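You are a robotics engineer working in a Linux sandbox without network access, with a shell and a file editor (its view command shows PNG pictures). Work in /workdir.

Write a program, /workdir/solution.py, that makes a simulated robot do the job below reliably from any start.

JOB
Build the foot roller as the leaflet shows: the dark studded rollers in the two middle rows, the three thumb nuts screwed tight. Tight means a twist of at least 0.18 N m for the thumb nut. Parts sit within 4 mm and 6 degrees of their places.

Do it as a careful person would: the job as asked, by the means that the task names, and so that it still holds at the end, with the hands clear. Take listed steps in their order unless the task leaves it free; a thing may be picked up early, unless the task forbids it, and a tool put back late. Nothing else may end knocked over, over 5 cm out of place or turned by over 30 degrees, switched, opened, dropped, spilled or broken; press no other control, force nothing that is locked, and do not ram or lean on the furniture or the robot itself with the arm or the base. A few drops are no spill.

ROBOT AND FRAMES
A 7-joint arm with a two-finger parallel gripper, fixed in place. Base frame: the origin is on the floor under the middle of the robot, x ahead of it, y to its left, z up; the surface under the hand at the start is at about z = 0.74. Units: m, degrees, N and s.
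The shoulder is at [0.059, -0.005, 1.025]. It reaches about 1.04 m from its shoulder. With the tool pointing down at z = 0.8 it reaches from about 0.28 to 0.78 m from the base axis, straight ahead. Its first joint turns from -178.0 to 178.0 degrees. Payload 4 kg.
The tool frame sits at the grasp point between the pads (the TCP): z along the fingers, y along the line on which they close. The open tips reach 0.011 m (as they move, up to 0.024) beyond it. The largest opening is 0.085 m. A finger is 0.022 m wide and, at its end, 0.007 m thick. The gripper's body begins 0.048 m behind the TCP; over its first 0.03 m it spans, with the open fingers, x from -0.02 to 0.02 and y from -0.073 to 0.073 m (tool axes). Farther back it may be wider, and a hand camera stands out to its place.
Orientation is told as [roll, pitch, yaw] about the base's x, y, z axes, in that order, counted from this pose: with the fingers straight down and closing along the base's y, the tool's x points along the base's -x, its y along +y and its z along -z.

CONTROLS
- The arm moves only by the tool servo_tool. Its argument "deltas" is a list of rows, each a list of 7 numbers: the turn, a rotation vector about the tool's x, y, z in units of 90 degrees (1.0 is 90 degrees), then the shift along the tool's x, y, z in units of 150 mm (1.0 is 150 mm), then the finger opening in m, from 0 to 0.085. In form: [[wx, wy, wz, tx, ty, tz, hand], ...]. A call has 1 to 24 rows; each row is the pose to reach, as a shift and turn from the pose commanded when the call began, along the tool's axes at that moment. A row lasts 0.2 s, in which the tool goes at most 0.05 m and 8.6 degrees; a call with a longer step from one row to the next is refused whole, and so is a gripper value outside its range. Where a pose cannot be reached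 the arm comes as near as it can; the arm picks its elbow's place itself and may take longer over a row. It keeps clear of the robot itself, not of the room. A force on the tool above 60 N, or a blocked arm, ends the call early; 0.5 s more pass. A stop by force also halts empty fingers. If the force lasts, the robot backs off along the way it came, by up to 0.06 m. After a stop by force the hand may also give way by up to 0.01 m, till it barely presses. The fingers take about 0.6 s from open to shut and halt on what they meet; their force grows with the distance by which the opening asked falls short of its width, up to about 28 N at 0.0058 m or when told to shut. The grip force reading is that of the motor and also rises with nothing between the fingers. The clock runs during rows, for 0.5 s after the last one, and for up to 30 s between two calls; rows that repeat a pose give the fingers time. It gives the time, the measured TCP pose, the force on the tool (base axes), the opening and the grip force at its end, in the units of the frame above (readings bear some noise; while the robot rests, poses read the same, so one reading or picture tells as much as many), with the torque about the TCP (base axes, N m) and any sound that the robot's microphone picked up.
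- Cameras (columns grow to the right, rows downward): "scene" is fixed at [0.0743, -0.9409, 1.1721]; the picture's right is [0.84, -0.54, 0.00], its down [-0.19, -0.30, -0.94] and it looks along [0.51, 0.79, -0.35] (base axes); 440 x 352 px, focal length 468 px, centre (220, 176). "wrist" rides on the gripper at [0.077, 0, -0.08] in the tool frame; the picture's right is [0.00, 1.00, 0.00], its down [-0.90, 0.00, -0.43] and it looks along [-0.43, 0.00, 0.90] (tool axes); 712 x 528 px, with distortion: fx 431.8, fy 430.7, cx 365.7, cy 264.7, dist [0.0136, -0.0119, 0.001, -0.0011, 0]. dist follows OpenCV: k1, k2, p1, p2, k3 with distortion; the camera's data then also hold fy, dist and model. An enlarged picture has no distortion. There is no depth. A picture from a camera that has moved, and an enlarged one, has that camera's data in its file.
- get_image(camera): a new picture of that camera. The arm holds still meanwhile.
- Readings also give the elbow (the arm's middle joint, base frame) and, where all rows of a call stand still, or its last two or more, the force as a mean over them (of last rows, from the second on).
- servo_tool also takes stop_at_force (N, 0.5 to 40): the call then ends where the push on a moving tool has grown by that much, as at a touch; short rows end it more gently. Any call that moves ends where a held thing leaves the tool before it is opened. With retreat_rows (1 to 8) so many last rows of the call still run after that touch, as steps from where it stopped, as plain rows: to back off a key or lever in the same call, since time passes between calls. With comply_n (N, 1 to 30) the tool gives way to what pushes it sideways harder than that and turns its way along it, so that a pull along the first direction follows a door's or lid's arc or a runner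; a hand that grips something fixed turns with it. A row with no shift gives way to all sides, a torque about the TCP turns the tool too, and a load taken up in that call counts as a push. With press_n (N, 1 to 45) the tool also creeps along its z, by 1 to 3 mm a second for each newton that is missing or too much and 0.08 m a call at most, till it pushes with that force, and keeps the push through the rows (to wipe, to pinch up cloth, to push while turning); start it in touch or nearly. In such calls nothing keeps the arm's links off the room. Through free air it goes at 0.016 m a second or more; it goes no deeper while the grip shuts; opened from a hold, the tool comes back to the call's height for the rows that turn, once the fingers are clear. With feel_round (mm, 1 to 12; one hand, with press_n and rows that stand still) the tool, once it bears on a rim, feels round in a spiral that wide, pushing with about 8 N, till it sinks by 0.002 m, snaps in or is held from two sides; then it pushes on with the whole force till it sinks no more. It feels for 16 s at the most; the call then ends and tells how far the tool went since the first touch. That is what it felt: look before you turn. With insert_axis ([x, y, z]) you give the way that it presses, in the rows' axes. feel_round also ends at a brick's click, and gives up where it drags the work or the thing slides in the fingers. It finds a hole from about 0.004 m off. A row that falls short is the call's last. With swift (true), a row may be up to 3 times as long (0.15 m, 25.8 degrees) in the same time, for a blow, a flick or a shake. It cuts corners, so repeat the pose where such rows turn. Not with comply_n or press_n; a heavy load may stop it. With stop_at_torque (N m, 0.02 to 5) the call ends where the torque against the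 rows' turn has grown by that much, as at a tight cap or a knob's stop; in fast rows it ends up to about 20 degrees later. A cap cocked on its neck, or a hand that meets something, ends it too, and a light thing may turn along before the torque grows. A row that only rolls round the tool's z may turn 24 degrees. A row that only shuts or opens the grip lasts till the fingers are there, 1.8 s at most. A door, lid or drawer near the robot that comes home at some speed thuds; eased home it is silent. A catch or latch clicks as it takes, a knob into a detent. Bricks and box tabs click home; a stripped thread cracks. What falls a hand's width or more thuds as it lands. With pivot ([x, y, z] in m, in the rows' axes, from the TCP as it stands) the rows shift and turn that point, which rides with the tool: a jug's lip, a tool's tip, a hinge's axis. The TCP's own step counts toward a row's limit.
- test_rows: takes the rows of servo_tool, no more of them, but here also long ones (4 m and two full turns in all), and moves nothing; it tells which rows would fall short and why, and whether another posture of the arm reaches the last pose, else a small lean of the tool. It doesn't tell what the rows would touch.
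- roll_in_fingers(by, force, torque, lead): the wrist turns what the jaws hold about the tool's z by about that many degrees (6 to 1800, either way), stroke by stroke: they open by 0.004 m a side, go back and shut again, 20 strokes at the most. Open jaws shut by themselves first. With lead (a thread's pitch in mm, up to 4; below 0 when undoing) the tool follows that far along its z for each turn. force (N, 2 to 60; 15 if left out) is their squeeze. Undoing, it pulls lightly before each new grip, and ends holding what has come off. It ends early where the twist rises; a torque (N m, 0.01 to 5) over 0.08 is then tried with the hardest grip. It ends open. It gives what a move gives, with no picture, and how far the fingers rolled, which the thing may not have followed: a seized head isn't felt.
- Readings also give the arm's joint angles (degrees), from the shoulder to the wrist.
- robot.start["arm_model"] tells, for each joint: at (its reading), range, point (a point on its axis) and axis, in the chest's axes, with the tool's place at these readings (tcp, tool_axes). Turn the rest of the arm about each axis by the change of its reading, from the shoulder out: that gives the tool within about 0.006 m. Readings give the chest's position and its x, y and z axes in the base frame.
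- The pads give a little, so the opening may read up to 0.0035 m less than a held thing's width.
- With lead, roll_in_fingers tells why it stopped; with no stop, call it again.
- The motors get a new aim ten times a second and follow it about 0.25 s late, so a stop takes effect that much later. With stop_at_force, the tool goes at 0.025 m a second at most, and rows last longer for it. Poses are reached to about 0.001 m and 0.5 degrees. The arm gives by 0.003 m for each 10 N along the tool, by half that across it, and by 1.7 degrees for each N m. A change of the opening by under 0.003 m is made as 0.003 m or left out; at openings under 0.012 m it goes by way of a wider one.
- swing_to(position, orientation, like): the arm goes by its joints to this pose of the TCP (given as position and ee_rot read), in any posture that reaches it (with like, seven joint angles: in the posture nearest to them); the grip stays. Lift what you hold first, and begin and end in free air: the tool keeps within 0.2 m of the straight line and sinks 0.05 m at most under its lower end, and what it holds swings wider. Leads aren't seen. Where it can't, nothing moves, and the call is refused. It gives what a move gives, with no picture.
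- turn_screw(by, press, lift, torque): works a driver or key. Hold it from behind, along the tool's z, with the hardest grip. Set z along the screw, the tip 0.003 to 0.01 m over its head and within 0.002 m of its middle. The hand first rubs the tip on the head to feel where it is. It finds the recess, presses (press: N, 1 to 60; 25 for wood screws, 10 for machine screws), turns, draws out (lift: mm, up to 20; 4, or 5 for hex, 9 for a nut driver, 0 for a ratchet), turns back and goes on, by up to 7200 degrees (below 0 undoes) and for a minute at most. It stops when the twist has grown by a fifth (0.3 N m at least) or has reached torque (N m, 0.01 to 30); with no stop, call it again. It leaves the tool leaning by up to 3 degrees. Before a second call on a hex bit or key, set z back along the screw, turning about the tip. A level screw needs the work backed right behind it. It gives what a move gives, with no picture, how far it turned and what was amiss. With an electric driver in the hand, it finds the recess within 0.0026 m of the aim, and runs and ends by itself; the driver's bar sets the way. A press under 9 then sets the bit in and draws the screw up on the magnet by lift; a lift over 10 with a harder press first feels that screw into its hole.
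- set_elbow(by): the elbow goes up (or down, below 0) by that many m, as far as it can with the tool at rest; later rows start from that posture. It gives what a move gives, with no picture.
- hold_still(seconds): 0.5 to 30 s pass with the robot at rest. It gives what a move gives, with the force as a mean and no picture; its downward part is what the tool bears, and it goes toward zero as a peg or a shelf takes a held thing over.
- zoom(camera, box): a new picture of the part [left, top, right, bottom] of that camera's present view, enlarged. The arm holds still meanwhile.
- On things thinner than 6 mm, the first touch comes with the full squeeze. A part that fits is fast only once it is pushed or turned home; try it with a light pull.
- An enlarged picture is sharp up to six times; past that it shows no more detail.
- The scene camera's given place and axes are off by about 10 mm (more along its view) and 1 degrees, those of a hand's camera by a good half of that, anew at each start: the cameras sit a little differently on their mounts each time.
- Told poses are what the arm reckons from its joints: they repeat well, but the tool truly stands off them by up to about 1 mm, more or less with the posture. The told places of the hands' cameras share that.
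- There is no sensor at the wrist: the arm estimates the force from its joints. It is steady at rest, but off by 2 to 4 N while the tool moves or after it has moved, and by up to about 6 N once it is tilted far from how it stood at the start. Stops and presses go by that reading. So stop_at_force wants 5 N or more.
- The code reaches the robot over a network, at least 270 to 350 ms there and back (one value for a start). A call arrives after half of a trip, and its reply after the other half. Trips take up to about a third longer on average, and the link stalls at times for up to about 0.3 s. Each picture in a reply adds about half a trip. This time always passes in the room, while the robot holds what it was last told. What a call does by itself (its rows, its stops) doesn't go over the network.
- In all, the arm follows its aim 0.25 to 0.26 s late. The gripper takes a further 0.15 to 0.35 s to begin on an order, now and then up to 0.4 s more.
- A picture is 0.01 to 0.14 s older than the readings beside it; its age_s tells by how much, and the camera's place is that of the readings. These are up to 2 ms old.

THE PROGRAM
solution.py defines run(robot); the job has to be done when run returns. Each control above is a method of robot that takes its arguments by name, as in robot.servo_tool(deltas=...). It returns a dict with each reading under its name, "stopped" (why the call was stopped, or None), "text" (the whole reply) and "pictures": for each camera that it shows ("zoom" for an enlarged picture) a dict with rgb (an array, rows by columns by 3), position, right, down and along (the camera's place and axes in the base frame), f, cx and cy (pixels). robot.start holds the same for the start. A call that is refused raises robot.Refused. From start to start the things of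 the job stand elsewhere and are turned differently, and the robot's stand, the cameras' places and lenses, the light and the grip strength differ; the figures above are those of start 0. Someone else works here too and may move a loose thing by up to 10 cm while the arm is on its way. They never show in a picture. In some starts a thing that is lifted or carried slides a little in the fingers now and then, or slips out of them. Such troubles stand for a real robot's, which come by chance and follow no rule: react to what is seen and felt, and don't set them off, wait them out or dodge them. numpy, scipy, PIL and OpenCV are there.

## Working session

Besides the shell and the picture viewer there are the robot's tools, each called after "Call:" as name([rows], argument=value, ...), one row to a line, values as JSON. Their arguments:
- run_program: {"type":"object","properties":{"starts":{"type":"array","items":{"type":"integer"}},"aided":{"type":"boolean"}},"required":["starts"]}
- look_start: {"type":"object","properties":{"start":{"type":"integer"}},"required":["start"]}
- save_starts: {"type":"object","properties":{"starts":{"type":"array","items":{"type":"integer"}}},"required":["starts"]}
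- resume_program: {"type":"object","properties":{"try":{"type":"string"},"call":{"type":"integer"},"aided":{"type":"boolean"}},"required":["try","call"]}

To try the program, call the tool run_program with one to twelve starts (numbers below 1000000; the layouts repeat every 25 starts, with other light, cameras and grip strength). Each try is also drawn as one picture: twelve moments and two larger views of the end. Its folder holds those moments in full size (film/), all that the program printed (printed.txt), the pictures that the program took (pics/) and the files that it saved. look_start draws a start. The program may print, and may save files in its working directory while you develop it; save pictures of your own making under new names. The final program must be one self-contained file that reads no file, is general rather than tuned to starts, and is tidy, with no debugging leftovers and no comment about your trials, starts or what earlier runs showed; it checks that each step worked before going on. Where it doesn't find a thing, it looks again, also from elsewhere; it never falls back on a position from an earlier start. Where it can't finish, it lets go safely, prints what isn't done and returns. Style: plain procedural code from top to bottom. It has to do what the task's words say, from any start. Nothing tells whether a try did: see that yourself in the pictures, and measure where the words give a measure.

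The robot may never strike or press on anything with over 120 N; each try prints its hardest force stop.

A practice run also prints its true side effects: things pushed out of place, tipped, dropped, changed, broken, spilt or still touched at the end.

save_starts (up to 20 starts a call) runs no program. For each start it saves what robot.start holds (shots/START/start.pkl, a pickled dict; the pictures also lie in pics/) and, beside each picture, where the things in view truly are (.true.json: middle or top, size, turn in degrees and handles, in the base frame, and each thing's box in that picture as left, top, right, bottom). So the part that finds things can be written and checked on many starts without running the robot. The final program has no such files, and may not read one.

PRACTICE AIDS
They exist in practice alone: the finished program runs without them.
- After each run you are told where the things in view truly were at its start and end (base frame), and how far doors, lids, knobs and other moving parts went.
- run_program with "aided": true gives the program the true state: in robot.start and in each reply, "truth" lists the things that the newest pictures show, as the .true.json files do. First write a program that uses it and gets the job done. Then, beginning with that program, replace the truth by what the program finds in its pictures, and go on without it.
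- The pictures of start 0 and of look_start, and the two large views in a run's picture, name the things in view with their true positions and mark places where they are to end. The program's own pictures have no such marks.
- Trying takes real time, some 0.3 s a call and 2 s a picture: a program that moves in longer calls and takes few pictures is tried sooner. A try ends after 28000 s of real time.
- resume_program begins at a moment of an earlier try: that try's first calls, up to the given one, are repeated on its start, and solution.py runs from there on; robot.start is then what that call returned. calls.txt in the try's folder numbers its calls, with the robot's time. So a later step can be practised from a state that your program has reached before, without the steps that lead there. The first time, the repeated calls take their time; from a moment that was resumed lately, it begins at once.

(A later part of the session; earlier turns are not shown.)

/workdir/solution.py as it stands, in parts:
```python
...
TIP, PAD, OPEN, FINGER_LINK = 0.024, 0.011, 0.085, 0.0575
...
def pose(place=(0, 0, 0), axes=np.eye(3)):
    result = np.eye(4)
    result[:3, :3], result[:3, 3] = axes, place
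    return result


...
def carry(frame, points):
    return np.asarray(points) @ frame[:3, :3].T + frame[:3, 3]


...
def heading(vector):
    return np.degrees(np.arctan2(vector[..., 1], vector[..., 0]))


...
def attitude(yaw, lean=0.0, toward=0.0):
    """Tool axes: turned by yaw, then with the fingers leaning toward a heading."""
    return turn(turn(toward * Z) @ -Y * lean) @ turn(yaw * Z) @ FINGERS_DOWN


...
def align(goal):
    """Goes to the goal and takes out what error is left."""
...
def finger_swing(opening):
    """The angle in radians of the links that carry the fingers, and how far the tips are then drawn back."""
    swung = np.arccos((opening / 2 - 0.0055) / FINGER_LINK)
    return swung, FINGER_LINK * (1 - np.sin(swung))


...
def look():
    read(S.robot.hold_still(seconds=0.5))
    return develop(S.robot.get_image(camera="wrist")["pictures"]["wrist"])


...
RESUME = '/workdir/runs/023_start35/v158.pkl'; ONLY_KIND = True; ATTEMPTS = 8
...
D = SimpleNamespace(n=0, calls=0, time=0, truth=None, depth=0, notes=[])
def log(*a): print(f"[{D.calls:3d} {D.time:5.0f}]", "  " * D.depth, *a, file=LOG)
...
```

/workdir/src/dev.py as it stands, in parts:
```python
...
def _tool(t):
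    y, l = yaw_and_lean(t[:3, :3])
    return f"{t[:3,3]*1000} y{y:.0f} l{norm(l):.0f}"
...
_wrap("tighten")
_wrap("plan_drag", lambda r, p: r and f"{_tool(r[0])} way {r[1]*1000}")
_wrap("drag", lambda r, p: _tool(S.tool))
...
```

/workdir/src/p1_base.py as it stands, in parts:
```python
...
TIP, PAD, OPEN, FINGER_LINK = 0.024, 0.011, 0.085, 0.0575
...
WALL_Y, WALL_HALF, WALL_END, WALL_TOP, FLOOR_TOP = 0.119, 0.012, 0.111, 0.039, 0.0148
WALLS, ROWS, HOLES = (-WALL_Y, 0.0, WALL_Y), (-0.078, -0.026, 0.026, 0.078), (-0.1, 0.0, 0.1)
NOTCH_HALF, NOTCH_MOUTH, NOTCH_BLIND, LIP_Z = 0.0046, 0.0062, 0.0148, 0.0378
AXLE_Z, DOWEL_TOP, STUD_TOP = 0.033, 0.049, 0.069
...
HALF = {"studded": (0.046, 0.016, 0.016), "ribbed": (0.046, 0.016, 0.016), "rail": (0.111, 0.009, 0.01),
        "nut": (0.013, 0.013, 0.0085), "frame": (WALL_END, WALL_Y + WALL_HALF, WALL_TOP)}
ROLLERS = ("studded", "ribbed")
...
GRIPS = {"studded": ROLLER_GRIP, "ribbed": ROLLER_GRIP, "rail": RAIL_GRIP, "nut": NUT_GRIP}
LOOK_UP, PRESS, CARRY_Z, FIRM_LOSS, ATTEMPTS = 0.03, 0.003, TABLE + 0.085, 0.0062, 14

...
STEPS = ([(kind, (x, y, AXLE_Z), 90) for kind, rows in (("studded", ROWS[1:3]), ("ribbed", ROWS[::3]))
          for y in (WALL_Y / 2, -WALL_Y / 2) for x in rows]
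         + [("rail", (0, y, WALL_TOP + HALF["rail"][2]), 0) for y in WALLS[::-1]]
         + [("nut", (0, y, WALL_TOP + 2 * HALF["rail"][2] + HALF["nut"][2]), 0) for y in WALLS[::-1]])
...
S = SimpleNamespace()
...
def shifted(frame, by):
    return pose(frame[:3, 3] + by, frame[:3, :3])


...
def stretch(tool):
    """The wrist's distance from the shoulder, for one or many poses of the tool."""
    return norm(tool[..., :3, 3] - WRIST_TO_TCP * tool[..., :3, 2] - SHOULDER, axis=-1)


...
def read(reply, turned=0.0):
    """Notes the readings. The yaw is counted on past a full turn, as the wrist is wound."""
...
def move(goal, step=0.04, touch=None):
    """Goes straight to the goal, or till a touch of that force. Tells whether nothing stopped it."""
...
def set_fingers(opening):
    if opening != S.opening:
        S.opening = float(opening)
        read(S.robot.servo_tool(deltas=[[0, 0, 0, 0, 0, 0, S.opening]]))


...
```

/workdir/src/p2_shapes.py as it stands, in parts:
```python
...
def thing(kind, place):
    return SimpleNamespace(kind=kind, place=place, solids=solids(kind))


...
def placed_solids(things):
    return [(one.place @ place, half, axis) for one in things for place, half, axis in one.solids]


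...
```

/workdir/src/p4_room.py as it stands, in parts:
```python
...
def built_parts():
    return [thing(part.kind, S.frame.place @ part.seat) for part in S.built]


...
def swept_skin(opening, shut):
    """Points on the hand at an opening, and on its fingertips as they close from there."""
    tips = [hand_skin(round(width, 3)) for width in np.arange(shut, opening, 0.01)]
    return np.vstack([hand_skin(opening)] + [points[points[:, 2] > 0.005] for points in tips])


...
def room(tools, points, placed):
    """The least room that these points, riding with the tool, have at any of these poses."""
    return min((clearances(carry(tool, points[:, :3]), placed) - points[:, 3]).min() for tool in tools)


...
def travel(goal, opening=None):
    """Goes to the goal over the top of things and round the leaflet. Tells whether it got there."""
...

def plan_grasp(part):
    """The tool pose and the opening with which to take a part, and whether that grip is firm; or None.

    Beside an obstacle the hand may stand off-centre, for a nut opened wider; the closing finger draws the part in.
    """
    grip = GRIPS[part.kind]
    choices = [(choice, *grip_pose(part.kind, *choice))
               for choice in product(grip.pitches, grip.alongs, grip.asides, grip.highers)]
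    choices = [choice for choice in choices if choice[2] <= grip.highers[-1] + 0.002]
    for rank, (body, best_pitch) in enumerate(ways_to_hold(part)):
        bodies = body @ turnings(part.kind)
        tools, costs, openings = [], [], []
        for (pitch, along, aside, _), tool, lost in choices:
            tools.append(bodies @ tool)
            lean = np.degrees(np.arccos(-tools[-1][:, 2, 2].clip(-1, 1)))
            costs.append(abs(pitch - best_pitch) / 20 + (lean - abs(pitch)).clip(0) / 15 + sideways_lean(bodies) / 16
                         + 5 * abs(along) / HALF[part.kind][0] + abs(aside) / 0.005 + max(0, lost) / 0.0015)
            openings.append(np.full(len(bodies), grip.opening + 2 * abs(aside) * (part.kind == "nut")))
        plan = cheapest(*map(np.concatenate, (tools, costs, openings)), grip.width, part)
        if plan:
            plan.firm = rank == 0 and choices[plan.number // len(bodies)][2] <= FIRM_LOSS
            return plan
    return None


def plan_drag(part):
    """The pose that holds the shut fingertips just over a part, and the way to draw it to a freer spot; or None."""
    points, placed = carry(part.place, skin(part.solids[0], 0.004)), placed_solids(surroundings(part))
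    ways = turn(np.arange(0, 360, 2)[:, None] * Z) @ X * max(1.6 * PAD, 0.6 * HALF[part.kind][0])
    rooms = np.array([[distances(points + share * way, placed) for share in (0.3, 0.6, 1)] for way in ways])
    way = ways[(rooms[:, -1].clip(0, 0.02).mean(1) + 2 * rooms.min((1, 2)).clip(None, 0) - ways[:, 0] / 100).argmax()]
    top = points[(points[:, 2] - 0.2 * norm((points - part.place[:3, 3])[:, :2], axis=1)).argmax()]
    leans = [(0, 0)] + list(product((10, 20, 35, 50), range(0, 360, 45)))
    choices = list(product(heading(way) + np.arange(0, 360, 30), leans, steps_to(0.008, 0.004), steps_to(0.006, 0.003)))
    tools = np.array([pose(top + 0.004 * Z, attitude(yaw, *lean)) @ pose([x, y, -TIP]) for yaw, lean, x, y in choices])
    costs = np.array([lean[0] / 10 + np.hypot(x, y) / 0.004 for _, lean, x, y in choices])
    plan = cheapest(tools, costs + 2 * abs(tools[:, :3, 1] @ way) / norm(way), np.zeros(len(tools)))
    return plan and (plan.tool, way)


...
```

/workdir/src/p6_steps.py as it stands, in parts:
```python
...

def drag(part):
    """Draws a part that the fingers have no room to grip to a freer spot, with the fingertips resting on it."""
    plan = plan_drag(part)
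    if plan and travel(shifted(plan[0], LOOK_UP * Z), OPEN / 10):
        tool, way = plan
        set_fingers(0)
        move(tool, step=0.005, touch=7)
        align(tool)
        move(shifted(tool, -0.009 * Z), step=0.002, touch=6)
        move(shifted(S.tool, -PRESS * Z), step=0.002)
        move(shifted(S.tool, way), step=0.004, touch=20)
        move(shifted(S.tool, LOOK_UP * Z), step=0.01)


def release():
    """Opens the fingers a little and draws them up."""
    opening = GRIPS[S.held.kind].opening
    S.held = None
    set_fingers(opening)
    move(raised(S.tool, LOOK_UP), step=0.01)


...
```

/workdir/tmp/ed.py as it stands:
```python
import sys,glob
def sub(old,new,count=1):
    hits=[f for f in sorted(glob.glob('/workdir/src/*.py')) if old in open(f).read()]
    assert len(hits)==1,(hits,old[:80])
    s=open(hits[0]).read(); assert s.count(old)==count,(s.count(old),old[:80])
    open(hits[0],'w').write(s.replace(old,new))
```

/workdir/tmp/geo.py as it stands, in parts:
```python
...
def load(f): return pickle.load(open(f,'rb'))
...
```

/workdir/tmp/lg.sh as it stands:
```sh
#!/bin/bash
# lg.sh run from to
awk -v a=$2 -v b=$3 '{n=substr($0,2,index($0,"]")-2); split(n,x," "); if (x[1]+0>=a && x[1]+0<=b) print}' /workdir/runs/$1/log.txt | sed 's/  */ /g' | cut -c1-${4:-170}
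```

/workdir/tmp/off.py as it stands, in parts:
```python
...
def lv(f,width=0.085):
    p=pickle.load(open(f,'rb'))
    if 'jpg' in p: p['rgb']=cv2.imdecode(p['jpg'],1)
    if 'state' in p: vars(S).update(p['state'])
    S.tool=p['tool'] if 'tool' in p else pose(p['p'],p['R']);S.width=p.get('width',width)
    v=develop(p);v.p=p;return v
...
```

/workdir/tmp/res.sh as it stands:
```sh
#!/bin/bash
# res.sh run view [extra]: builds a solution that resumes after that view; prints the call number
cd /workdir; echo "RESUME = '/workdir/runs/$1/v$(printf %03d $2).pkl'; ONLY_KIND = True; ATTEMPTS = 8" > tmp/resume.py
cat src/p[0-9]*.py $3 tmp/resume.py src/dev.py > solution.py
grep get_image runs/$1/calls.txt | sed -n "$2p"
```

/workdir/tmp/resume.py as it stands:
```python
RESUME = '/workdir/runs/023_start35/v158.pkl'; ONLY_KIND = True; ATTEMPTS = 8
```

```bash
cd /workdir; sed 's/  */ /g' runs/026_start35/log.txt | cut -c1-150
```

```text
[ 16 2332] deep 0.001 tool [ 630.2 -186.6 802.6] nut [ 630. -191. 767.] 90 -93.0 [1.4, 0.4, 3.8]
[ 20 2336] deep 0.001 tool [ 629.8 -183.6 803.2] nut [ 630. -190. 767.] 90 -93.0 [2.0, -0.5, 3.6]
[ 24 2341] deep 0.001 tool [ 630.1 -180.8 803.4] nut [ 630. -188. 767.] 90 -93.0 [1.1, -0.3, 4.1]
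[ 28 2346] deep 0.001 tool [ 630.5 -177.3 803.3] nut [ 630. -187. 767.] 90 -93.0 [0.4, -0.8, 2.8]
[ 32 2350] deep 0.001 tool [ 629.9 -174.3 802.6] nut [ 630. -185. 767.] 89 -93.0 [1.8, -0.8, 2.5]
[ 36 2355] deep 0.001 tool [ 630.2 -171.8 802.6] nut [ 630. -184. 767.] 90 -93.0 [0.4, -1.1, 3.5]
[ 40 2360] deep 0.001 tool [ 630.3 -168.7 802.4] nut [ 630. -182. 767.] 90 -93.0 [-0.2, -0.3, 3.8]
[ 43 2364] after [ 629. -191. 767.]
[ 55 2383] deep 0.003 tool [ 629.9 -191.7 802.4] nut [642. 21. 807.] 0 -33.0 [0.5, -1.1, 5.7]
[ 59 2387] deep 0.003 tool [ 629.5 -188.6 803.1] nut [ 629. -190. 767.] 90 -93.0 [1.3, -1.5, 5.5]
[ 63 2392] deep 0.003 tool [ 629.6 -185.1 803.2] nut [ 629. -188. 767.] 90 -93.0 [1.3, -0.9, 5.1]
[ 67 2397] deep 0.003 tool [ 629.8 -181.9 803.1] nut [ 629. -186. 767.] 90 -93.0 [0.7, 0.1, 5.9]
[ 71 2401] deep 0.003 tool [ 629.9 -178.6 802.7] nut [ 629. -185. 767.] 90 -93.0 [1.2, -0.1, 4.1]
[ 75 2406] deep 0.003 tool [ 629.8 -177.3 802.6] nut [ 629. -184. 767.] 90 -93.0 [1.2, -2.0, 4.5]
[ 79 2411] deep 0.003 tool [ 630.1 -174.2 803.1] nut [ 629. -183. 767.] 90 -93.0 [-0.1, -0.9, 4.1]
[ 82 2415] after [ 629. -187. 767.]
[ 94 2433] deep 0.001 tool [ 629.4 -187.1 802.5] nut [ 629. -185. 767.] 90 -93.0 [2.2, 0.2, 4.0]
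[ 98 2438] deep 0.001 tool [ 629.1 -185.4 802.6] nut [ 629. -184. 767.] 90 -93.0 [2.6, -1.3, 3.8]
[102 2442] deep 0.001 tool [ 629.1 -182.5 803. ] nut [ 629. -182. 767.] 90 -93.0 [2.0, -2.1, 4.9]
[106 2447] deep 0.001 tool [ 629.1 -179.1 803.6] nut [ 629. -181. 767.] 90 -92.0 [2.2, -0.2, 4.4]
[110 2452] deep 0.001 tool [ 629.3 -174.9 802.9] nut [ 629. -179. 767.] 90 -92.0 [1.0, 0.3, 4.4]
[114 2456] deep 0.001 tool [ 628.9 -172.5 802.5] nut [ 629. -177. 767.] 90 -93.0 [2.2, -1.7, 2.9]
[118 2461] deep 0.001 tool [ 629.1 -170. 802.9] nut [ 629. -176. 767.] 90 -93.0 [0.9, -2.3, 3.5]
[121 2465] after [ 629. -174. 767.]
```

```bash
cd /workdir; cat > tmp/e.py <<'E'
exec(open('/workdir/tmp/ed.py').read())
s=open('src/p6_steps.py').read()
a=s.index('def drag(part):'); b=s.index('def release():')
s=s[:a]+'''def drag(part):
    """Draws a part that the fingers have no room to grip to a freer spot, with the fingertips resting on it.

    A round part rolls half as far as they go, so it is taken along in short strokes that keep it under them.
    """
    plan = plan_drag(part)
    if not (plan and travel(shifted(plan.tool, LOOK_UP * Z), OPEN / 10)):
        return
    set_fingers(0)
    for start, length in [(0, 1)] if part.kind == "rail" else product(np.arange(0, 1, 0.2), [0.4]):
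        if not move(shifted(plan.tool, start * plan.way), step=0.005, touch=7):
            break
        move(shifted(S.tool, -0.008 * Z), step=0.002, touch=6)
        move(shifted(S.tool, -PRESS * Z), step=0.002)
        move(shifted(S.tool, length * plan.way), step=0.004, touch=20)
        move(shifted(S.tool, 0.012 * Z), step=0.004)
    move(shifted(S.tool, LOOK_UP * Z), step=0.01)


'''+s[b:]
open('src/p6_steps.py','w').write(s)
sub("max(1.6 * PAD, 0.6 * HALF[part.kind][0])","max(0.025, 0.6 * HALF[part.kind][0])")
sub("    return plan and (plan.tool, way)","    return plan and SimpleNamespace(tool=plan.tool, way=way)")
sub("""r and f"{_tool(r[0])} way {r[1]*1000}")""","""r and f"{_tool(r.tool)} way {r.way*1000}")""")
E
python tmp/e.py; tmp/res.sh 023_start35 158
```

```text
1032 2305.9 s get_image
```

Call:
resume_program(try="023_start35", call=1032, aided=true)

```text
start 35: the program ran to its end; ended at 3790 s after 606 calls; force stops 0; side effects: none; picture: runs/027_start35/film.png
truly, at the start (base frame, m): foot roller frame middle [0.635, -0.098, 0.774], turned -93.0 degrees; ribbed roller middle [0.563, 0.257, 0.762], turned -91.0 degrees; ribbed roller middle [0.623, 0.127, 0.762], turned -91.0 degrees; studded roller middle [0.56, 0.129, 0.762], turned -91.0 degrees; studded roller middle [0.688, 0.254, 0.762], turned -91.0 degrees; studded roller middle [0.685, 0.126, 0.762], turned -91.0 degrees; studded roller middle [0.747, 0.124, 0.762], turned -91.0 degrees; ribbed roller middle [0.625, 0.255, 0.762], turned -91.0 degrees; ribbed roller middle [0.75, 0.252, 0.762], turned -91.0 degrees; cover rail middle [0.644, -0.299, 0.762], turned -91.0 degrees; cover rail middle [0.642, -0.351, 0.762], turned -91.0 degrees; cover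 rail middle [0.641, -0.403, 0.762], turned -91.0 degrees; thumb nut middle [0.523, -0.48, 0.754], turned -116.0 degrees; thumb nut middle [0.414, -0.229, 0.748], turned -9.0 degrees; thumb nut middle [0.872, -0.44, 0.748], turned -51.0 degrees; cover rail tray middle [0.641, -0.389, 0.748], turned -91.0 degrees
truly, at the end (base frame, m): foot roller frame middle [0.635, -0.098, 0.774], turned -93.0 degrees; ribbed roller middle [0.554, -0.152, 0.773], turned -93.0 degrees; ribbed roller middle [0.561, -0.034, 0.773], turned -93.0 degrees; studded roller middle [0.613, -0.038, 0.773], turned -93.0 degrees; studded roller middle [0.658, -0.159, 0.773], turned -93.0 degrees; studded roller middle [0.665, -0.041, 0.773], turned -94.0 degrees; studded roller middle [0.605, -0.156, 0.773], turned -93.0 degrees; ribbed roller middle [0.71, -0.162, 0.773], turned -94.0 degrees; ribbed roller middle [0.717, -0.044, 0.773], turned -93.0 degrees; cover rail middle [0.643, 0.02, 0.789], turned -94.0 degrees; cover rail middle [0.635, -0.098, 0.789], turned -93.0 degrees; cover rail middle [0.628, -0.216, 0.789], turned -94.0 degrees; thumb nut middle [0.634, -0.144, 0.767], turned 88.0 degrees; thumb nut middle [0.642, 0.021, 0.807], turned -33.0 degrees; thumb nut middle [0.635, -0.098, 0.807], turned -91.0 degrees; foot roller leaflet middle [0.881, -0.105, 0.873], turned -91.0 degrees
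left: ['nut'] []
notes: plan_grasp@37 plan_grasp@106 pick@192 pick@250 pick@308 plan_grasp@419 pick@505 pick@563 | pics 99 calls 606 cpu 175
```

```bash
cd /workdir; tmp/lg.sh 027_start35 100 9999 | grep -v "press\|survey\|take_stock\|put_aside\|build_in\|see_frame\|roll" | head -50
```

```text
[104 2698] tighten True 
[106 2699] sits_right True [-0.2 -0.4 0.8 -0.1 0.2 0. ] m 0.73 err [ 1. -0.6 0.6] (tilt 0 yaw -91.0) 
[106 2699] --- nut [ 0. -119. 67.5]
[106 2699] plan_grasp None None 
[106 2699] plan_drag [ 631.9 -191.8 809.5] y86 l0 way [ 1.7 24.9 0. ] 
[136 2764] drag None [ 633.7 -162.3 840.2] y86 l0 
[174 2838] examine None v24 at [ 633. -163.] -> nut[ 633.8 -165.7 768.2] ax[100. -4. 6.] zz0.06 m0.43/0.42 err [ 0.8 -0.7 1.2] (tilt 90 yaw 87.0) cpu10
[174 2838] --- nut [ 0. -119. 67.5]
[182 2867] see_again True v25 [ 633.8 -165.9 768.5] err [ 0.8 -0.9 1.5] (tilt 90 yaw 87.0) tool [ 624. -161.1 824.6] y177 l48 j[-55. 54. -45. 122. -17. -32. 54.] 
[192 2887] pick False w 0.0 [ 626.7 -160.7 803.2] y177 l49 firm False 
[232 2963] examine None v35 at [ 633. -163.] -> nut[ 634.2 -162.7 769. ] ax[100. -4. 5.] zz0.05 m0.43/0.42 err [ 0.2 -0.7 2. ] (tilt 90 yaw 86.0) cpu10
[232 2963] --- nut [ 0. -119. 67.5]
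[240 2993] see_again True v36 [ 634. -162.7 769.3] err [ 0. -0.7 2.3] (tilt 90 yaw 86.0) tool [ 625.1 -158.3 826.4] y177 l48 j[-52. 52. -42. 122. -15. -30. 49.] 
[250 3012] pick False w 0.0 [ 626.4 -158.3 803.2] y177 l49 firm False 
[290 3091] examine None v46 at [ 633. -163.] -> nut[ 634.4 -159.3 768.5] ax[100. -5. 6.] zz0.06 m0.42/0.41 err [ 0.4 -0.3 1.5] (tilt 90 yaw 87.0) cpu10
[290 3091] --- nut [ 0. -119. 67.5]
[298 3121] see_again True v47 [ 634.2 -159.4 768.7] err [ 0.2 -0.4 1.7] (tilt 90 yaw 87.0) tool [ 624.5 -159. 825. ] y177 l48 j[-55. 54. -45. 121. -18. -31. 54.] 
[308 3140] pick False w 0.0 [ 626.1 -159.4 803.1] y177 l49 firm False cpu4
[348 3216] examine None v57 at [ 633. -163.] -> nut[ 633.6 -161.6 768.6] ax[100. -2. 4.] zz0.04 m0.39/0.37 err [ 0.6 -0.6 1.6] (tilt 90 yaw 86.0) cpu9
[348 3216] --- nut [ 0. -119. 67.5]
[348 3216] plan_drag [ 631.8 -159.9 809.6] y92 l0 way [-0.9 25. 0. ] 
[378 3291] drag None [ 630.6 -129.9 840.6] y92 l0 
[416 3366] examine None v67 at [ 633. -128.] -> nut[ 636.4 -127.8 768.8] ax[100. -4. 6.] zz0.06 m0.44/0.39 err [ 0.4 -0.8 1.8] (tilt 90 yaw 87.0) cpu10
[416 3366] --- nut [ 0. -119. 67.5]
[419 3383] plan_grasp None None 
[419 3383] plan_drag [ 633.8 -129.5 809.7] y-100 l0 way [ -4.3 -24.6 0. ] 
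[449 3450] drag None [ 628.6 -159.3 841.5] y-100 l0 
[487 3524] examine None v77 at [ 633. -156.] -> nut[ 634.4 -159.5 768.5] ax[100. -3. 5.] zz0.05 m0.41/0.40 err [ 0.4 -0.5 1.5] (tilt 90 yaw 87.0) cpu10
[487 3524] --- nut [ 0. -119. 67.5]
[495 3554] see_again True v78 [ 634.3 -159.2 768.8] err [ 0.3 -0.2 1.8] (tilt 90 yaw 87.0) tool [ 624.6 -158.6 824.5] y177 l48 j[-53. 52. -42. 122. -15. -31. 50.] 
[505 3573] pick False w 0.0 [ 626.9 -158.8 803.2] y177 l49 firm False cpu4
[545 3648] examine None v88 at [ 633. -163.] -> nut[ 634.6 -159.9 768.6] ax[100. -2. 4.] zz0.04 m0.41/0.40 err [0.6 0.1 1.6] (tilt 90 yaw 86.0) cpu9
[545 3648] --- nut [ 0. -119. 67.5]
[553 3677] see_again True v89 [ 634.4 -160.2 768.8] err [ 0.4 -0.2 1.8] (tilt 90 yaw 86.0) tool [ 625. -159.2 825.5] y177 l48 j[-54. 53. -44. 121. -17. -31. 53.] 
[563 3696] pick False w 0.0 [ 627.1 -160. 803.3] y178 l49 firm False 
[603 3774] examine None v99 at [ 633. -149.] -> nut[ 634.7 -144.1 768. ] ax[100. -2. 6.] zz0.06 m0.48/0.46 err [ 0.7 -0.1 1. ] (tilt 90 yaw 88.0) cpu8
```

```bash
cd /workdir; cat > tmp/x1.py <<'E'
def _resume(robot):
    p = pickle.load(open(RESUME, "rb")); vars(S).update(p["state"]); S.robot = robot; S.undone = []; S.missed = []
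    read(robot.hold_still(seconds=0.5)); S.held = None
    def nut():
        look()
        T = [t for t in D.truth if "nut" in t["name"]]
        t = min(T, key=lambda t: norm(np.array(t["centre"]) - (.63, -.18, .767)))
        return np.array(t["centre"]), t
    c, t = nut(); F = S.frame.place; yaw = heading(F[:3, 0])
    def corner(): return min((carry(S.tool, [x, 0, TIP]) for x in (-PAD, PAD)), key=lambda p: p[2])
    for lean, press, shut in ((45, 0.0, 0), (45, 0.003, 0), (45, 0.002, 0.023), (52, 0.002, 0), (38, 0.002, 0)):
        local = carry(inv(F), c); low = carry(F, [0, local[1], 0.036])
        tool = pose(low, attitude(yaw + 180, lean, yaw))
        off = min((tool[:3, :3] @ [x, 0, TIP] for x in (-PAD, PAD)), key=lambda p: p[2])
        tool = shifted(tool, -off)
        travel(shifted(tool, 0.03 * Z), 0.036); align(shifted(tool, 0.03 * Z))
        move(tool, step=0.005); align(tool)
        move(shifted(S.tool, -0.012 * Z), step=0.002, touch=5)
        if press: move(shifted(S.tool, -press * Z), step=0.002)
        r = read(robot.hold_still(seconds=0.5)); log("lean", lean, "press", press, "corner", corner() * 1000, "nut", c * 1000, r["force"])
        set_fingers(shut)
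        r = read(robot.hold_still(seconds=0.5)); log("   shut", S.width, "corner", corner() * 1000, r["force"], r["gripper_force"])
        move(shifted(S.tool, 0.012 * Z), step=0.003); c, t = nut(); log("   lifted", S.width, c * 1000, t["tilt"], t["yaw"])
        if S.width > 0.02 and c[2] > 0.771:
            move(shifted(S.tool, -(c[2] - 0.768) * Z), step=0.003)
        set_fingers(0.036); move(shifted(S.tool, 0.03 * Z), step=0.01); c, t = nut()
E
tmp/res.sh 027_start35 24; cat tmp/x1.py >> solution.py; grep -h "tilt 9[0-9]\|tilt 8[0-9]" runs/02[0-3]*/log.txt runs/01[5-9]*/log.txt | grep "see_again" | grep " 76[6-9]\.[0-9]\]" | sed 's/  */ /g' | cut -c1-150 | head
```

```text
114 280.2 s get_image
```

```bash
cd /workdir; sed -i 's|^grep get_image runs/$1/calls.txt .*|n=$(( $(grep -c get_image runs/$1/calls.txt) - $(ls runs/$1/v*.pkl \| wc -l) + $2 )); grep get_image runs/$1/calls.txt \| sed -n "${n}p"|' tmp/res.sh; tmp/res.sh 027_start35 24; cat tmp/x1.py >> solution.py
```

```text
1206 2838.6 s get_image
```

Call:
resume_program(try="027_start35", call=1206, aided=true)

```text
start 35: the program ran to its end; ended at 3013 s after 115 calls; force stops 0; side effects: none; picture: runs/028_start35/film.png
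truly, at the start (base frame, m): foot roller frame middle [0.635, -0.098, 0.774], turned -93.0 degrees; ribbed roller middle [0.563, 0.257, 0.762], turned -91.0 degrees; ribbed roller middle [0.623, 0.127, 0.762], turned -91.0 degrees; studded roller middle [0.56, 0.129, 0.762], turned -91.0 degrees; studded roller middle [0.688, 0.254, 0.762], turned -91.0 degrees; studded roller middle [0.685, 0.126, 0.762], turned -91.0 degrees; studded roller middle [0.747, 0.124, 0.762], turned -91.0 degrees; ribbed roller middle [0.625, 0.255, 0.762], turned -91.0 degrees; ribbed roller middle [0.75, 0.252, 0.762], turned -91.0 degrees; cover rail middle [0.644, -0.299, 0.762], turned -91.0 degrees; cover rail middle [0.642, -0.351, 0.762], turned -91.0 degrees; cover rail middle [0.641, -0.403, 0.762], turned -91.0 degrees; thumb nut middle [0.523, -0.48, 0.754], turned -116.0 degrees; thumb nut middle [0.414, -0.229, 0.748], turned -9.0 degrees; thumb nut middle [0.872, -0.44, 0.748], turned -51.0 degrees; cover rail tray middle [0.641, -0.389, 0.748], turned -91.0 degrees
truly, at the end (base frame, m): foot roller frame middle [0.635, -0.098, 0.774], turned -93.0 degrees; ribbed roller middle [0.554, -0.152, 0.773], turned -93.0 degrees; ribbed roller middle [0.561, -0.034, 0.773], turned -93.0 degrees; studded roller middle [0.613, -0.038, 0.773], turned -93.0 degrees; studded roller middle [0.658, -0.159, 0.773], turned -93.0 degrees; studded roller middle [0.665, -0.041, 0.773], turned -94.0 degrees; studded roller middle [0.605, -0.157, 0.773], turned -93.0 degrees; ribbed roller middle [0.71, -0.162, 0.773], turned -94.0 degrees; ribbed roller middle [0.717, -0.044, 0.773], turned -93.0 degrees; cover rail middle [0.643, 0.02, 0.789], turned -94.0 degrees; cover rail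 middle [0.635, -0.098, 0.789], turned -93.0 degrees; cover rail middle [0.628, -0.216, 0.789], turned -94.0 degrees; thumb nut middle [0.634, -0.149, 0.767], turned 86.0 degrees; thumb nut middle [0.642, 0.021, 0.807], turned -33.0 degrees; thumb nut middle [0.635, -0.098, 0.807], turned -91.0 degrees; foot roller leaflet middle [0.881, -0.105, 0.873], turned -91.0 degrees
notes:  | pics 11 calls 115 cpu 2
```

```bash
cd /workdir; sed 's/  */ /g' runs/028_start35/log.txt | cut -c1-150
```

```text
[ 16 2865] STOP servo_tool in row 10: the force on the tool c [0.6232, -0.164, 0.7917] [-0.2, 0.7, -0.6] 0.0365
[ 17 2866] lean 45 press 0.0 corner [ 632.5 -164.7 767. ] nut [ 633. -165. 767.] [-0.3, 1.0, -1.0]
[ 19 2869] shut 0.0248 corner [ 631.9 -164.7 767.9] [-1.7, 0.6, 1.5] 37.1
[ 20 2872] STOP servo_tool in row 8: the held thing left the [0.6235, -0.1639, 0.8036] [-1.2, 0.0, -0.2] 0.0
[ 22 2873] lifted 0.0 [ 632. -157. 767.] 90 88.0
[ 37 2897] STOP servo_tool in row 9: the force on the tool ch [0.6239, -0.1553, 0.7921] [-1.5, 1.7, 0.1] 0.0359
[ 38 2898] press [-3.4, 2.3, 4.3] [0.624, -0.1553, 0.792]
[ 39 2900] lean 45 press 0.003 corner [ 633.4 -155.9 767.3] nut [ 633. -156. 767.] [-3.4, 2.3, 4.3]
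[ 41 2902] shut 0.0248 corner [ 632.4 -156.3 767.9] [-4.9, 1.4, 5.8] 37.0
[ 44 2906] lifted 0.0232 [ 633. -156. 772.] 90 88.0
[ 60 2932] STOP servo_tool in row 9: the force on the tool ch [0.6239, -0.1529, 0.7922] [-0.8, 0.2, 0.2] 0.0356
[ 62 2934] lean 45 press 0.002 corner [ 633.2 -153.4 767.4] nut [ 633. -153. 767.] [-0.9, 1.1, 2.7]
[ 64 2937] shut 0.0243 corner [ 632.7 -153.6 768.4] [-3.3, 2.0, 4.2] 17.2
[ 65 2939] STOP servo_tool in row 7: the held thing left the [0.6236, -0.1525, 0.8013] [0.1, 1.7, -1.6] 0.0297
[ 67 2941] lifted 0.0227 [ 632. -149. 767.] 90 87.0
[ 82 2964] STOP servo_tool in row 8: the force on the tool ch [0.6218, -0.1487, 0.7944] [-1.4, 0.7, -1.1] 0.0359
[ 84 2967] lean 52 press 0.002 corner [ 633.9 -148.6 770.7] nut [ 632. -149. 767.] [-0.2, 1.3, 1.8]
[ 86 2970] shut 0.0 corner [ 635.8 -149.1 778.7] [-0.8, 2.3, 12.8] 27.0
[ 87 2972] STOP servo_tool in row 8: the held thing left the [0.6213, -0.1479, 0.804] [0.3, 2.1, -1.6] 0.0
[ 89 2974] lifted 0.0 [635. -98. 807.] 0 -91.0
[104 2997] STOP servo_tool in row 7: the force on the tool ch [0.6268, -0.1467, 0.7963] [-0.4, -0.1, -0.4] 0.0359
[106 3000] lean 38 press 0.002 corner [ 633.1 -147.2 770.6] nut [ 632. -147. 767.] [-1.4, 0.4, 2.2]
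[108 3003] shut 0.0 corner [ 636.9 -148.6 778.6] [-0.4, -0.3, 12.8] 26.6
[109 3005] STOP servo_tool in row 6: the held thing left the [0.6278, -0.1473, 0.8051] [1.3, -0.6, 1.6] 0.0
[111 3006] lifted 0.0 [635. -98. 807.] 0 -91.0
```

```bash
cd /workdir; cat > tmp/x1.py <<'E'
def _resume(robot):
    p = pickle.load(open(RESUME, "rb")); vars(S).update(p["state"]); S.robot = robot; S.undone = []; S.missed = []
    read(robot.hold_still(seconds=0.5)); S.held = None
    last = [np.array([.633, -.165, .767])]
    def nut():
        look()
        T = [t for t in D.truth if "nut" in t["name"] and abs(t["centre"][2] - .807) + abs(t["tilt"]) > 0.002]
        if not T: return last[0], dict(tilt=None, yaw=None)
        t = min(T, key=lambda t: norm(np.array(t["centre"]) - (.63, -.16, .767)))
        last[0] = np.array(t["centre"])
        return last[0], t
    c, t = nut(); F = S.frame.place; yaw = heading(F[:3, 0])
    def corner(): return min((carry(S.tool, [x, 0, TIP - finger_swing(S.width)[1]]) for x in (-PAD, PAD)), key=lambda p: p[2])
    for lean, press, shut, step in ((45, 0.004, 0.0245, 0.015), (45, 0.004, 0.024, 0.015), (45, 0.004, 0, 0.015), (45, 0.009, 0.024, 0.015), (45, 0.009, 0, 0.015), (45, 0.004, 0.025, 0.005)):
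        local = carry(inv(F), c); low = carry(F, [0, local[1], 0.036])
        if abs(local[0]) > 0.005 or c[2] > .769: break
        tool = pose(low, attitude(yaw + 180, lean, yaw))
        off = min((tool[:3, :3] @ [x, 0, TIP] for x in (-PAD, PAD)), key=lambda p: p[2])
        tool = shifted(tool, -off)
        travel(shifted(tool, 0.03 * Z), 0.031); align(shifted(tool, 0.03 * Z))
        move(tool, step=0.005); align(tool)
        move(shifted(S.tool, -0.012 * Z), step=0.002, touch=5)
        if press: move(shifted(S.tool, -press * Z), step=0.002)
        r = read(robot.hold_still(seconds=0.5)); log("lean", lean, "press", press, shut, step, "corner", corner() * 1000, "nut", c * 1000, r["force"])
        set_fingers(shut)
        r = read(robot.hold_still(seconds=0.5)); log("   shut", S.width, "corner", corner() * 1000, r["force"], r["gripper_force"])
        move(shifted(S.tool, (0.012 + press) * Z), step=step); w = S.width; c, t = nut(); log("   lifted", w, S.width, "corner", corner() * 1000, c * 1000, t["tilt"], t["yaw"])
        if c[2] > 0.771:
            robot.hold_still(seconds=3); c, t = nut(); log("   later", S.width, c * 1000, t["tilt"], t["yaw"])
            move(shifted(S.tool, -(c[2] - 0.768) * Z), step=0.003)
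        set_fingers(0.036); move(shifted(S.tool, 0.03 * Z), step=0.01); c, t = nut()
E
tmp/res.sh 027_start35 24; cat tmp/x1.py >> solution.py
```

```text
1206 2838.6 s get_image
```

Call:
resume_program(try="027_start35", call=1206, aided=true)

```text
start 35: the program ran to its end; ended at 3094 s after 161 calls; force stops 0; side effects: none; picture: runs/029_start35/film.png
truly, at the start (base frame, m): foot roller frame middle [0.635, -0.098, 0.774], turned -93.0 degrees; ribbed roller middle [0.563, 0.257, 0.762], turned -91.0 degrees; ribbed roller middle [0.623, 0.127, 0.762], turned -91.0 degrees; studded roller middle [0.56, 0.129, 0.762], turned -91.0 degrees; studded roller middle [0.688, 0.254, 0.762], turned -91.0 degrees; studded roller middle [0.685, 0.126, 0.762], turned -91.0 degrees; studded roller middle [0.747, 0.124, 0.762], turned -91.0 degrees; ribbed roller middle [0.625, 0.255, 0.762], turned -91.0 degrees; ribbed roller middle [0.75, 0.252, 0.762], turned -91.0 degrees; cover rail middle [0.644, -0.299, 0.762], turned -91.0 degrees; cover rail middle [0.642, -0.351, 0.762], turned -91.0 degrees; cover rail middle [0.641, -0.403, 0.762], turned -91.0 degrees; thumb nut middle [0.523, -0.48, 0.754], turned -116.0 degrees; thumb nut middle [0.414, -0.229, 0.748], turned -9.0 degrees; thumb nut middle [0.872, -0.44, 0.748], turned -51.0 degrees; cover rail tray middle [0.641, -0.389, 0.748], turned -91.0 degrees
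truly, at the end (base frame, m): foot roller frame middle [0.635, -0.098, 0.774], turned -93.0 degrees; ribbed roller middle [0.554, -0.152, 0.773], turned -93.0 degrees; ribbed roller middle [0.561, -0.035, 0.773], turned -93.0 degrees; studded roller middle [0.613, -0.038, 0.773], turned -93.0 degrees; studded roller middle [0.658, -0.16, 0.773], turned -93.0 degrees; studded roller middle [0.665, -0.041, 0.773], turned -94.0 degrees; studded roller middle [0.605, -0.156, 0.773], turned -93.0 degrees; ribbed roller middle [0.71, -0.162, 0.773], turned -94.0 degrees; ribbed roller middle [0.717, -0.044, 0.773], turned -93.0 degrees; cover rail middle [0.643, 0.02, 0.789], turned -94.0 degrees; cover rail middle [0.635, -0.098, 0.789], turned -93.0 degrees; cover rail middle [0.628, -0.215, 0.789], turned -93.0 degrees; thumb nut middle [0.633, -0.173, 0.767], turned -93.0 degrees; thumb nut middle [0.642, 0.021, 0.807], turned -33.0 degrees; thumb nut middle [0.635, -0.098, 0.807], turned -91.0 degrees; cover rail tray middle [0.641, -0.389, 0.748], turned -91.0 degrees
notes:  | pics 18 calls 161 cpu 4
```

```bash
cd /workdir; sed 's/  */ /g' runs/029_start35/log.txt | cut -c1-150 | grep -v "force on the tool"
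```

```text
[ 18 2868] lean 45 press 0.004 0.0245 0.015 corner [ 631.5 -164. 768.1] nut [ 633. -165. 767.] [-3.3, 1.5, 5.5]
[ 20 2871] shut 0.0251 corner [ 631.3 -165.4 768.1] [-4.0, 1.7, 6.1] 11.5
[ 23 2874] lifted 0.0251 0.0251 corner [ 631.7 -164.7 779.9] [ 634. -165. 778.] 94 69.0
[ 26 2880] later 0.0248 [ 634. -165. 778.] 94 69.0
[ 45 2911] lean 45 press 0.004 0.024 0.015 corner [ 631.6 -165.6 768.2] nut [ 633. -165. 767.] [-3.2, 2.0, 7.1]
[ 47 2914] shut 0.0251 corner [ 631.7 -165.3 768.2] [-3.8, 2.6, 6.8] 18.3
[ 50 2916] lifted 0.0251 0.0251 corner [ 631.7 -166. 779.4] [ 633. -166. 778.] 90 -92.0
[ 53 2922] later 0.0251 [ 633. -166. 778.] 90 -92.0
[ 72 2953] lean 45 press 0.004 0 0.015 corner [ 631.4 -166.1 767.9] nut [ 633. -166. 767.] [-2.1, 2.0, 6.7]
[ 74 2956] shut 0.0251 corner [ 631.5 -166. 767.9] [-2.7, 1.6, 6.6] 36.7
[ 77 2959] lifted 0.0251 0.0251 corner [ 631.5 -166.6 779.6] [ 633. -167. 778.] 90 -93.0
[ 80 2965] later 0.0251 [ 633. -167. 778.] 90 -93.0
[ 98 2995] lean 45 press 0.009 0.024 0.015 corner [ 631.5 -166.8 768.1] nut [ 633. -166. 767.] [-6.6, 2.6, 15.1]
[100 2998] shut 0.0251 corner [ 631.9 -165.6 768.1] [-5.9, 3.7, 14.9] 4.8
[103 3001] lifted 0.0251 0.0251 corner [ 632.1 -166.8 779.7] [ 633. -167. 778.] 90 -92.0
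[106 3007] later 0.0251 [ 633. -167. 778.] 90 -92.0
[125 3038] lean 45 press 0.009 0 0.015 corner [ 631.7 -166.4 768.2] nut [ 633. -166. 767.] [-6.5, 3.2, 14.8]
[127 3041] shut 0.0243 corner [ 632.1 -168.1 768.6] [-8.0, 0.7, 14.8] 36.6
[130 3044] lifted 0.0232 0.0232 corner [ 631.9 -166.3 780.3] [ 633. -166. 776.] 91 -92.0
[133 3050] later 0.0232 [ 633. -166. 776.] 91 -92.0
[152 3080] lean 45 press 0.004 0.025 0.005 corner [ 631.4 -169.8 768.1] nut [ 632. -169. 767.] [-3.5, 1.6, 6.5]
[154 3084] shut 0.0248 corner [ 631.5 -171.8 768.3] [-3.7, 0.0, 6.9] 12.6
[157 3087] lifted 0.0248 0.0248 corner [ 632. -169.6 779.5] [ 633. -173. 767.] 90 -93.0
```

```bash
cd /workdir; cat > tmp/e.py <<'E'
exec(open('/workdir/tmp/ed.py').read())
sub('''def plan_grasp(part):
''','''def between_rollers(part):
    x, y, z = carry(inv(S.frame.place), part.place[:3, 3])
    return part.kind == "nut" and abs(x) < ROWS[-1] and abs(y) < WALL_Y and z < AXLE_Z


def plan_pinch(nut):
    """The grasp for a nut that has sunk between two rollers, where only the corners of the fingers reach; or None."""
    x, y, _ = carry(inv(S.frame.place), nut.place[:3, 3])
    spacing = ROWS[1] - ROWS[0]
    corner = pose([spacing * round(x / spacing), y, AXLE_Z - 0.001], attitude(180, 45))
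    tool = S.frame.place @ corner @ pose([PAD, 0, -TIP])
    if abs(abs(y) - WALL_Y / 2) > PINCH_RANGE:
        return None
    return SimpleNamespace(tool=tool, opening=PINCH_OPENING, firm=False)


def plan_grasp(part):
''')
sub('''    grip = GRIPS[part.kind]
    choices = [(choice''','''    if between_rollers(part):
        return plan_pinch(part)
    grip = GRIPS[part.kind]
    choices = [(choice''')
sub('''    set_fingers(0)
    S.held = in_fingers''','''    if between_rollers(part):
        move(shifted(S.tool, -3 * PRESS * Z), step=0.002)
    set_fingers(0)
    S.held = in_fingers''')
sub('''LOOK_UP, PRESS, CARRY_Z''','''PINCH_OPENING, PINCH_RANGE = 0.032, 0.016
LOOK_UP, PRESS, CARRY_Z''')
E
python tmp/e.py; cat > tmp/d16.py <<'E'
exec(open('/workdir/tmp/off.py').read())
v=lv('runs/027_start35/v024.pkl'); PINCH_RANGE=1
S.built.append(SimpleNamespace(kind='nut',seat=pose(STEPS[-1][1])))
placed=placed_solids([o for o in [S.frame]+built_parts() if o.kind not in ROLLERS])
for x in (-.052,0,.052):
    out=[]
    for dy in np.arange(0,.034,.004):
        n=thing('nut',S.frame.place@pose([x,-WALL_Y/2-dy,.027])); G=plan_pinch(n)
        out.append(round(1000*room([shifted(G.tool,-.0045*Z)],swept_skin(.032,.025),placed),1))
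    print(x,out,stretch(G.tool),G.tool[:3,3])
import pickle
for f in sorted(glob.glob('shots/*/start.pkl'))[:0]: pass
E
python tmp/d16.py; grep -h "calibrate True" runs/0[12]*/log.txt | sed 's/.*frame//' | tr -d '[]' | awk '{printf "%d,%d ", $1, $2}' | tr ' ' '\n' | sort -u | tr '\n' ' '
```

```text
-0.052 [np.float64(0.9), np.float64(-1.0), np.float64(-1.6), np.float64(-2.4), np.float64(-3.8), np.float64(-3.8), np.float64(-5.5), np.float64(-9.0), np.float64(-9.2)] 0.3399321808061312 [ 0.57 -0.19  0.8 ]
0 [np.float64(0.9), np.float64(-1.0), np.float64(-1.6), np.float64(-2.4), np.float64(-3.8), np.float64(-3.8), np.float64(-5.5), np.float64(-9.0), np.float64(-9.2)] 0.3867419087877333 [ 0.62 -0.19  0.8 ]
0.052 [np.float64(-1.5), np.float64(-3.0), np.float64(-4.1), np.float64(-5.7), np.float64(-6.3), np.float64(-5.1), np.float64(-5.5), np.float64(-9.0), np.float64(-9.2)] 0.4347329300593026 [ 0.67 -0.19  0.8 ]
609,-148 615,-196 620,-89 633,-104 633,-105 635,-45 635,-98 636,-97 639,-100 639,-99 640,-100 640,-150 640,-199 640,-200 640,-49 641,-100 641,-99 643,-12 644,-97 646,-198 648,-139 
```

```bash
cd /workdir; cat > tmp/e.py <<'E'
exec(open('/workdir/tmp/ed.py').read())
s=open('src/p4_room.py').read()
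a=s.index('def between_rollers(part):'); b=s.index('def plan_grasp(part):')
s=s[:a]+'''def between_rollers(part):
    """For a nut that has sunk between two rollers, its place in the frame and its way to the middle of their length."""
    x, y, z = carry(inv(S.frame.place), part.place[:3, 3])
    if part.kind == "nut" and abs(x) < ROWS[-1] and abs(y) < WALL_Y and z < AXLE_Z:
        return SimpleNamespace(x=ROW_PITCH * round(x / ROW_PITCH), y=y, to_middle=np.sign(y) * WALL_Y / 2 - y)
    return None


def plan_pinch(sunk):
    """The grasp for such a nut: only the fingers' corners reach it, and the hand has room only midway. Or None."""
    tool = S.frame.place @ pose([sunk.x, sunk.y, AXLE_Z - 0.001], attitude(180, 45)) @ pose([PAD, 0, -TIP])
    return SimpleNamespace(tool=tool, opening=PINCH_OPENING, firm=False) if abs(sunk.to_middle) < PINCH_RANGE else None


'''+s[b:]
open('src/p4_room.py','w').write(s)
sub('''    if between_rollers(part):
        return plan_pinch(part)
''','''    if sunk := between_rollers(part):
        return plan_pinch(sunk)
''')
sub('''- ways[:, 0] / 100).argmax()]
''','''- ways[:, 0] / 100).argmax()]
    if sunk := between_rollers(part):
        way = S.frame.place[:3, 1] * np.copysign(max(STROKE, 0.85 * abs(sunk.to_middle)), sunk.to_middle)
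''')
sub('''    for start, length in [(0, 1)] if part.kind == "rail" else product(np.arange(0, 1, 0.2), [0.4]):
        if not move(shifted(plan.tool, start * plan.way), step=0.005, touch=7):
''','''    strokes = 1 if part.kind == "rail" else round(norm(plan.way) / STROKE)
    for start in np.arange(strokes) / strokes:
        if not move(shifted(plan.tool, start * plan.way), step=0.005, touch=7):
''')
sub('''length * plan.way), step''','''(1 if part.kind == "rail" else 2 / strokes) * plan.way), step''')
sub("PINCH_OPENING, PINCH_RANGE = 0.032, 0.016","PINCH_OPENING, PINCH_RANGE, STROKE = 0.032, 0.01, 0.005")
sub("NOTCH_HALF, NOTCH_MOUTH, NOTCH_BLIND, LIP_Z = 0.0046, 0.0062, 0.0148, 0.0378","ROW_PITCH, NOTCH_HALF, NOTCH_MOUTH, NOTCH_BLIND, LIP_Z = 0.052, 0.0046, 0.0062, 0.0148, 0.0378")
E
python tmp/e.py; tmp/res.sh 023_start35 158
```

```text
1032 2305.9 s get_image
```

Call:
resume_program(try="023_start35", call=1032, aided=true)

```text
start 35: the program ran to its end; ended at 3304 s after 309 calls; force stops 0; side effects: none; picture: runs/030_start35/film.png
truly, at the start (base frame, m): foot roller frame middle [0.635, -0.098, 0.774], turned -93.0 degrees; ribbed roller middle [0.563, 0.257, 0.762], turned -91.0 degrees; ribbed roller middle [0.623, 0.127, 0.762], turned -91.0 degrees; studded roller middle [0.56, 0.129, 0.762], turned -91.0 degrees; studded roller middle [0.688, 0.254, 0.762], turned -91.0 degrees; studded roller middle [0.685, 0.126, 0.762], turned -91.0 degrees; studded roller middle [0.747, 0.124, 0.762], turned -91.0 degrees; ribbed roller middle [0.625, 0.255, 0.762], turned -91.0 degrees; ribbed roller middle [0.75, 0.252, 0.762], turned -91.0 degrees; cover rail middle [0.644, -0.299, 0.762], turned -91.0 degrees;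 cover rail middle [0.642, -0.351, 0.762], turned -91.0 degrees; cover rail middle [0.641, -0.403, 0.762], turned -91.0 degrees; thumb nut middle [0.523, -0.48, 0.754], turned -116.0 degrees; thumb nut middle [0.414, -0.229, 0.748], turned -9.0 degrees; thumb nut middle [0.872, -0.44, 0.748], turned -51.0 degrees; cover rail tray middle [0.641, -0.389, 0.748], turned -91.0 degrees
truly, at the end (base frame, m): foot roller frame middle [0.635, -0.098, 0.774], turned -93.0 degrees; ribbed roller middle [0.553, -0.153, 0.773], turned -93.0 degrees; ribbed roller middle [0.561, -0.035, 0.773], turned -93.0 degrees; studded roller middle [0.613, -0.039, 0.773], turned -93.0 degrees; studded roller middle [0.658, -0.159, 0.773], turned -93.0 degrees; studded roller middle [0.665, -0.041, 0.773], turned -94.0 degrees; studded roller middle [0.605, -0.156, 0.773], turned -93.0 degrees; ribbed roller middle [0.71, -0.163, 0.773], turned -94.0 degrees; ribbed roller middle [0.717, -0.045, 0.773], turned -93.0 degrees; cover rail middle [0.643, 0.02, 0.789], turned -94.0 degrees; cover rail middle [0.635, -0.099, 0.789], turned -93.0 degrees; cover rail middle [0.628, -0.217, 0.789], turned -94.0 degrees; thumb nut middle [0.628, -0.217, 0.807], turned 124.0 degrees; thumb nut middle [0.642, 0.02, 0.807], turned -33.0 degrees; thumb nut middle [0.635, -0.098, 0.807], turned -72.0 degrees; foot roller leaflet middle [0.881, -0.105, 0.873], turned -91.0 degrees
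left: [] []
notes: plan_grasp@37 plan_grasp@102 pick@190 | pics 39 calls 309 cpu 51
```

```bash
cd /workdir; tmp/lg.sh 030_start35 100 9999 | grep -v "press\|survey\|take_stock\|build_in\|see_frame\|roll\|force on the" | head -50
```

```text
[100 2692] tighten True 
[102 2693] sits_right True [ 0.3 -0.2 1.6 -0.7 -0.1 -0. ] m 0.70 err [ 1. -0.8 0.7] (tilt 0 yaw -73.0) 
[102 2693] --- nut [ 0. -119. 67.5]
[102 2693] plan_grasp None None 
[102 2693] plan_drag [ 632.1 -192.1 809.9] y87 l0 way [ 1.5 27.3 0. ] 
[132 2756] drag None [ 633.4 -160.1 841.5] y87 l0 
[132 2756] put_aside None [ 633.4 -160.1 841.5] y87 l0 
[170 2832] examine None v24 at [ 633. -156.] -> nut[ 633.8 -157.3 768.7] ax[100. -3. 6.] zz0.06 m0.44/0.42 err [ 0.8 -0.3 1.7] (tilt 90 yaw 87.0) cpu10
[170 2832] --- nut [ 0. -119. 67.5]
[178 2858] see_again True v25 [ 633.6 -157.2 768.9] err [ 0.6 -0.2 1.9] (tilt 90 yaw 87.0) tool [ 622.3 -156.3 826.9] y176 l45 j[-51. 50. -42. 120. -22. -27. 54.] 
[190 2877] pick False w 0.0232 [ 623.1 -156.1 817.7] y176 l45 firm False 
[197 2897] put_aside None [ 429.9 -159.6 812.2] y-90 l42 
[235 2972] examine None v35 at [ 430. -149.] -> nut[ 433. -149.5 753.8] ax[ -1. 100. -2.] zz-0.02 m0.44/0.44 err [ 1. -0.5 0.8] (tilt 90 yaw -180.0) cpu10
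[235 2972] --- nut [ 0. -119. 67.5]
[241 2995] see_again True v36 [ 432.9 -148.4 753.6] err [0.9 0.6 0.6] (tilt 90 yaw -180.0) tool [ 432.9 -133.6 799.9] y-90 l25 j[ 13. 36. 19. 121. 32. 27. 64.] 
[257 3023] see_held True v37 slid [ 0.3 -0. 0.3 0. -0.2 0. ] m 0.68/0.68 err [-0.4 -1.4 1.8] (tilt 0 yaw 146.0) 
[264 3035] insert True [ 611.5 -221.9 829.9] y-166 l66 j[-85. 80. -63. 113. 23. -12. 63.] off [-0.6 0.1 0.8] 
[304 3294] tighten True 
[306 3295] sits_right True [-0.3 -0.1 0.8 -0. 0.3 0. ] m 0.69 err [ 1. -0.7 0.6] (tilt 0 yaw 124.0) 
```

```bash
cd /workdir; tmp/res.sh 023_start39 177; tmp/res.sh 023_start34 134; tmp/res.sh 022_start33 131; tmp/res.sh 023_start33 210
```

```text
1123 2462.4 s get_image
807 1729.7 s get_image
827 1798.5 s get_image
1285 2851.4 s get_image
```

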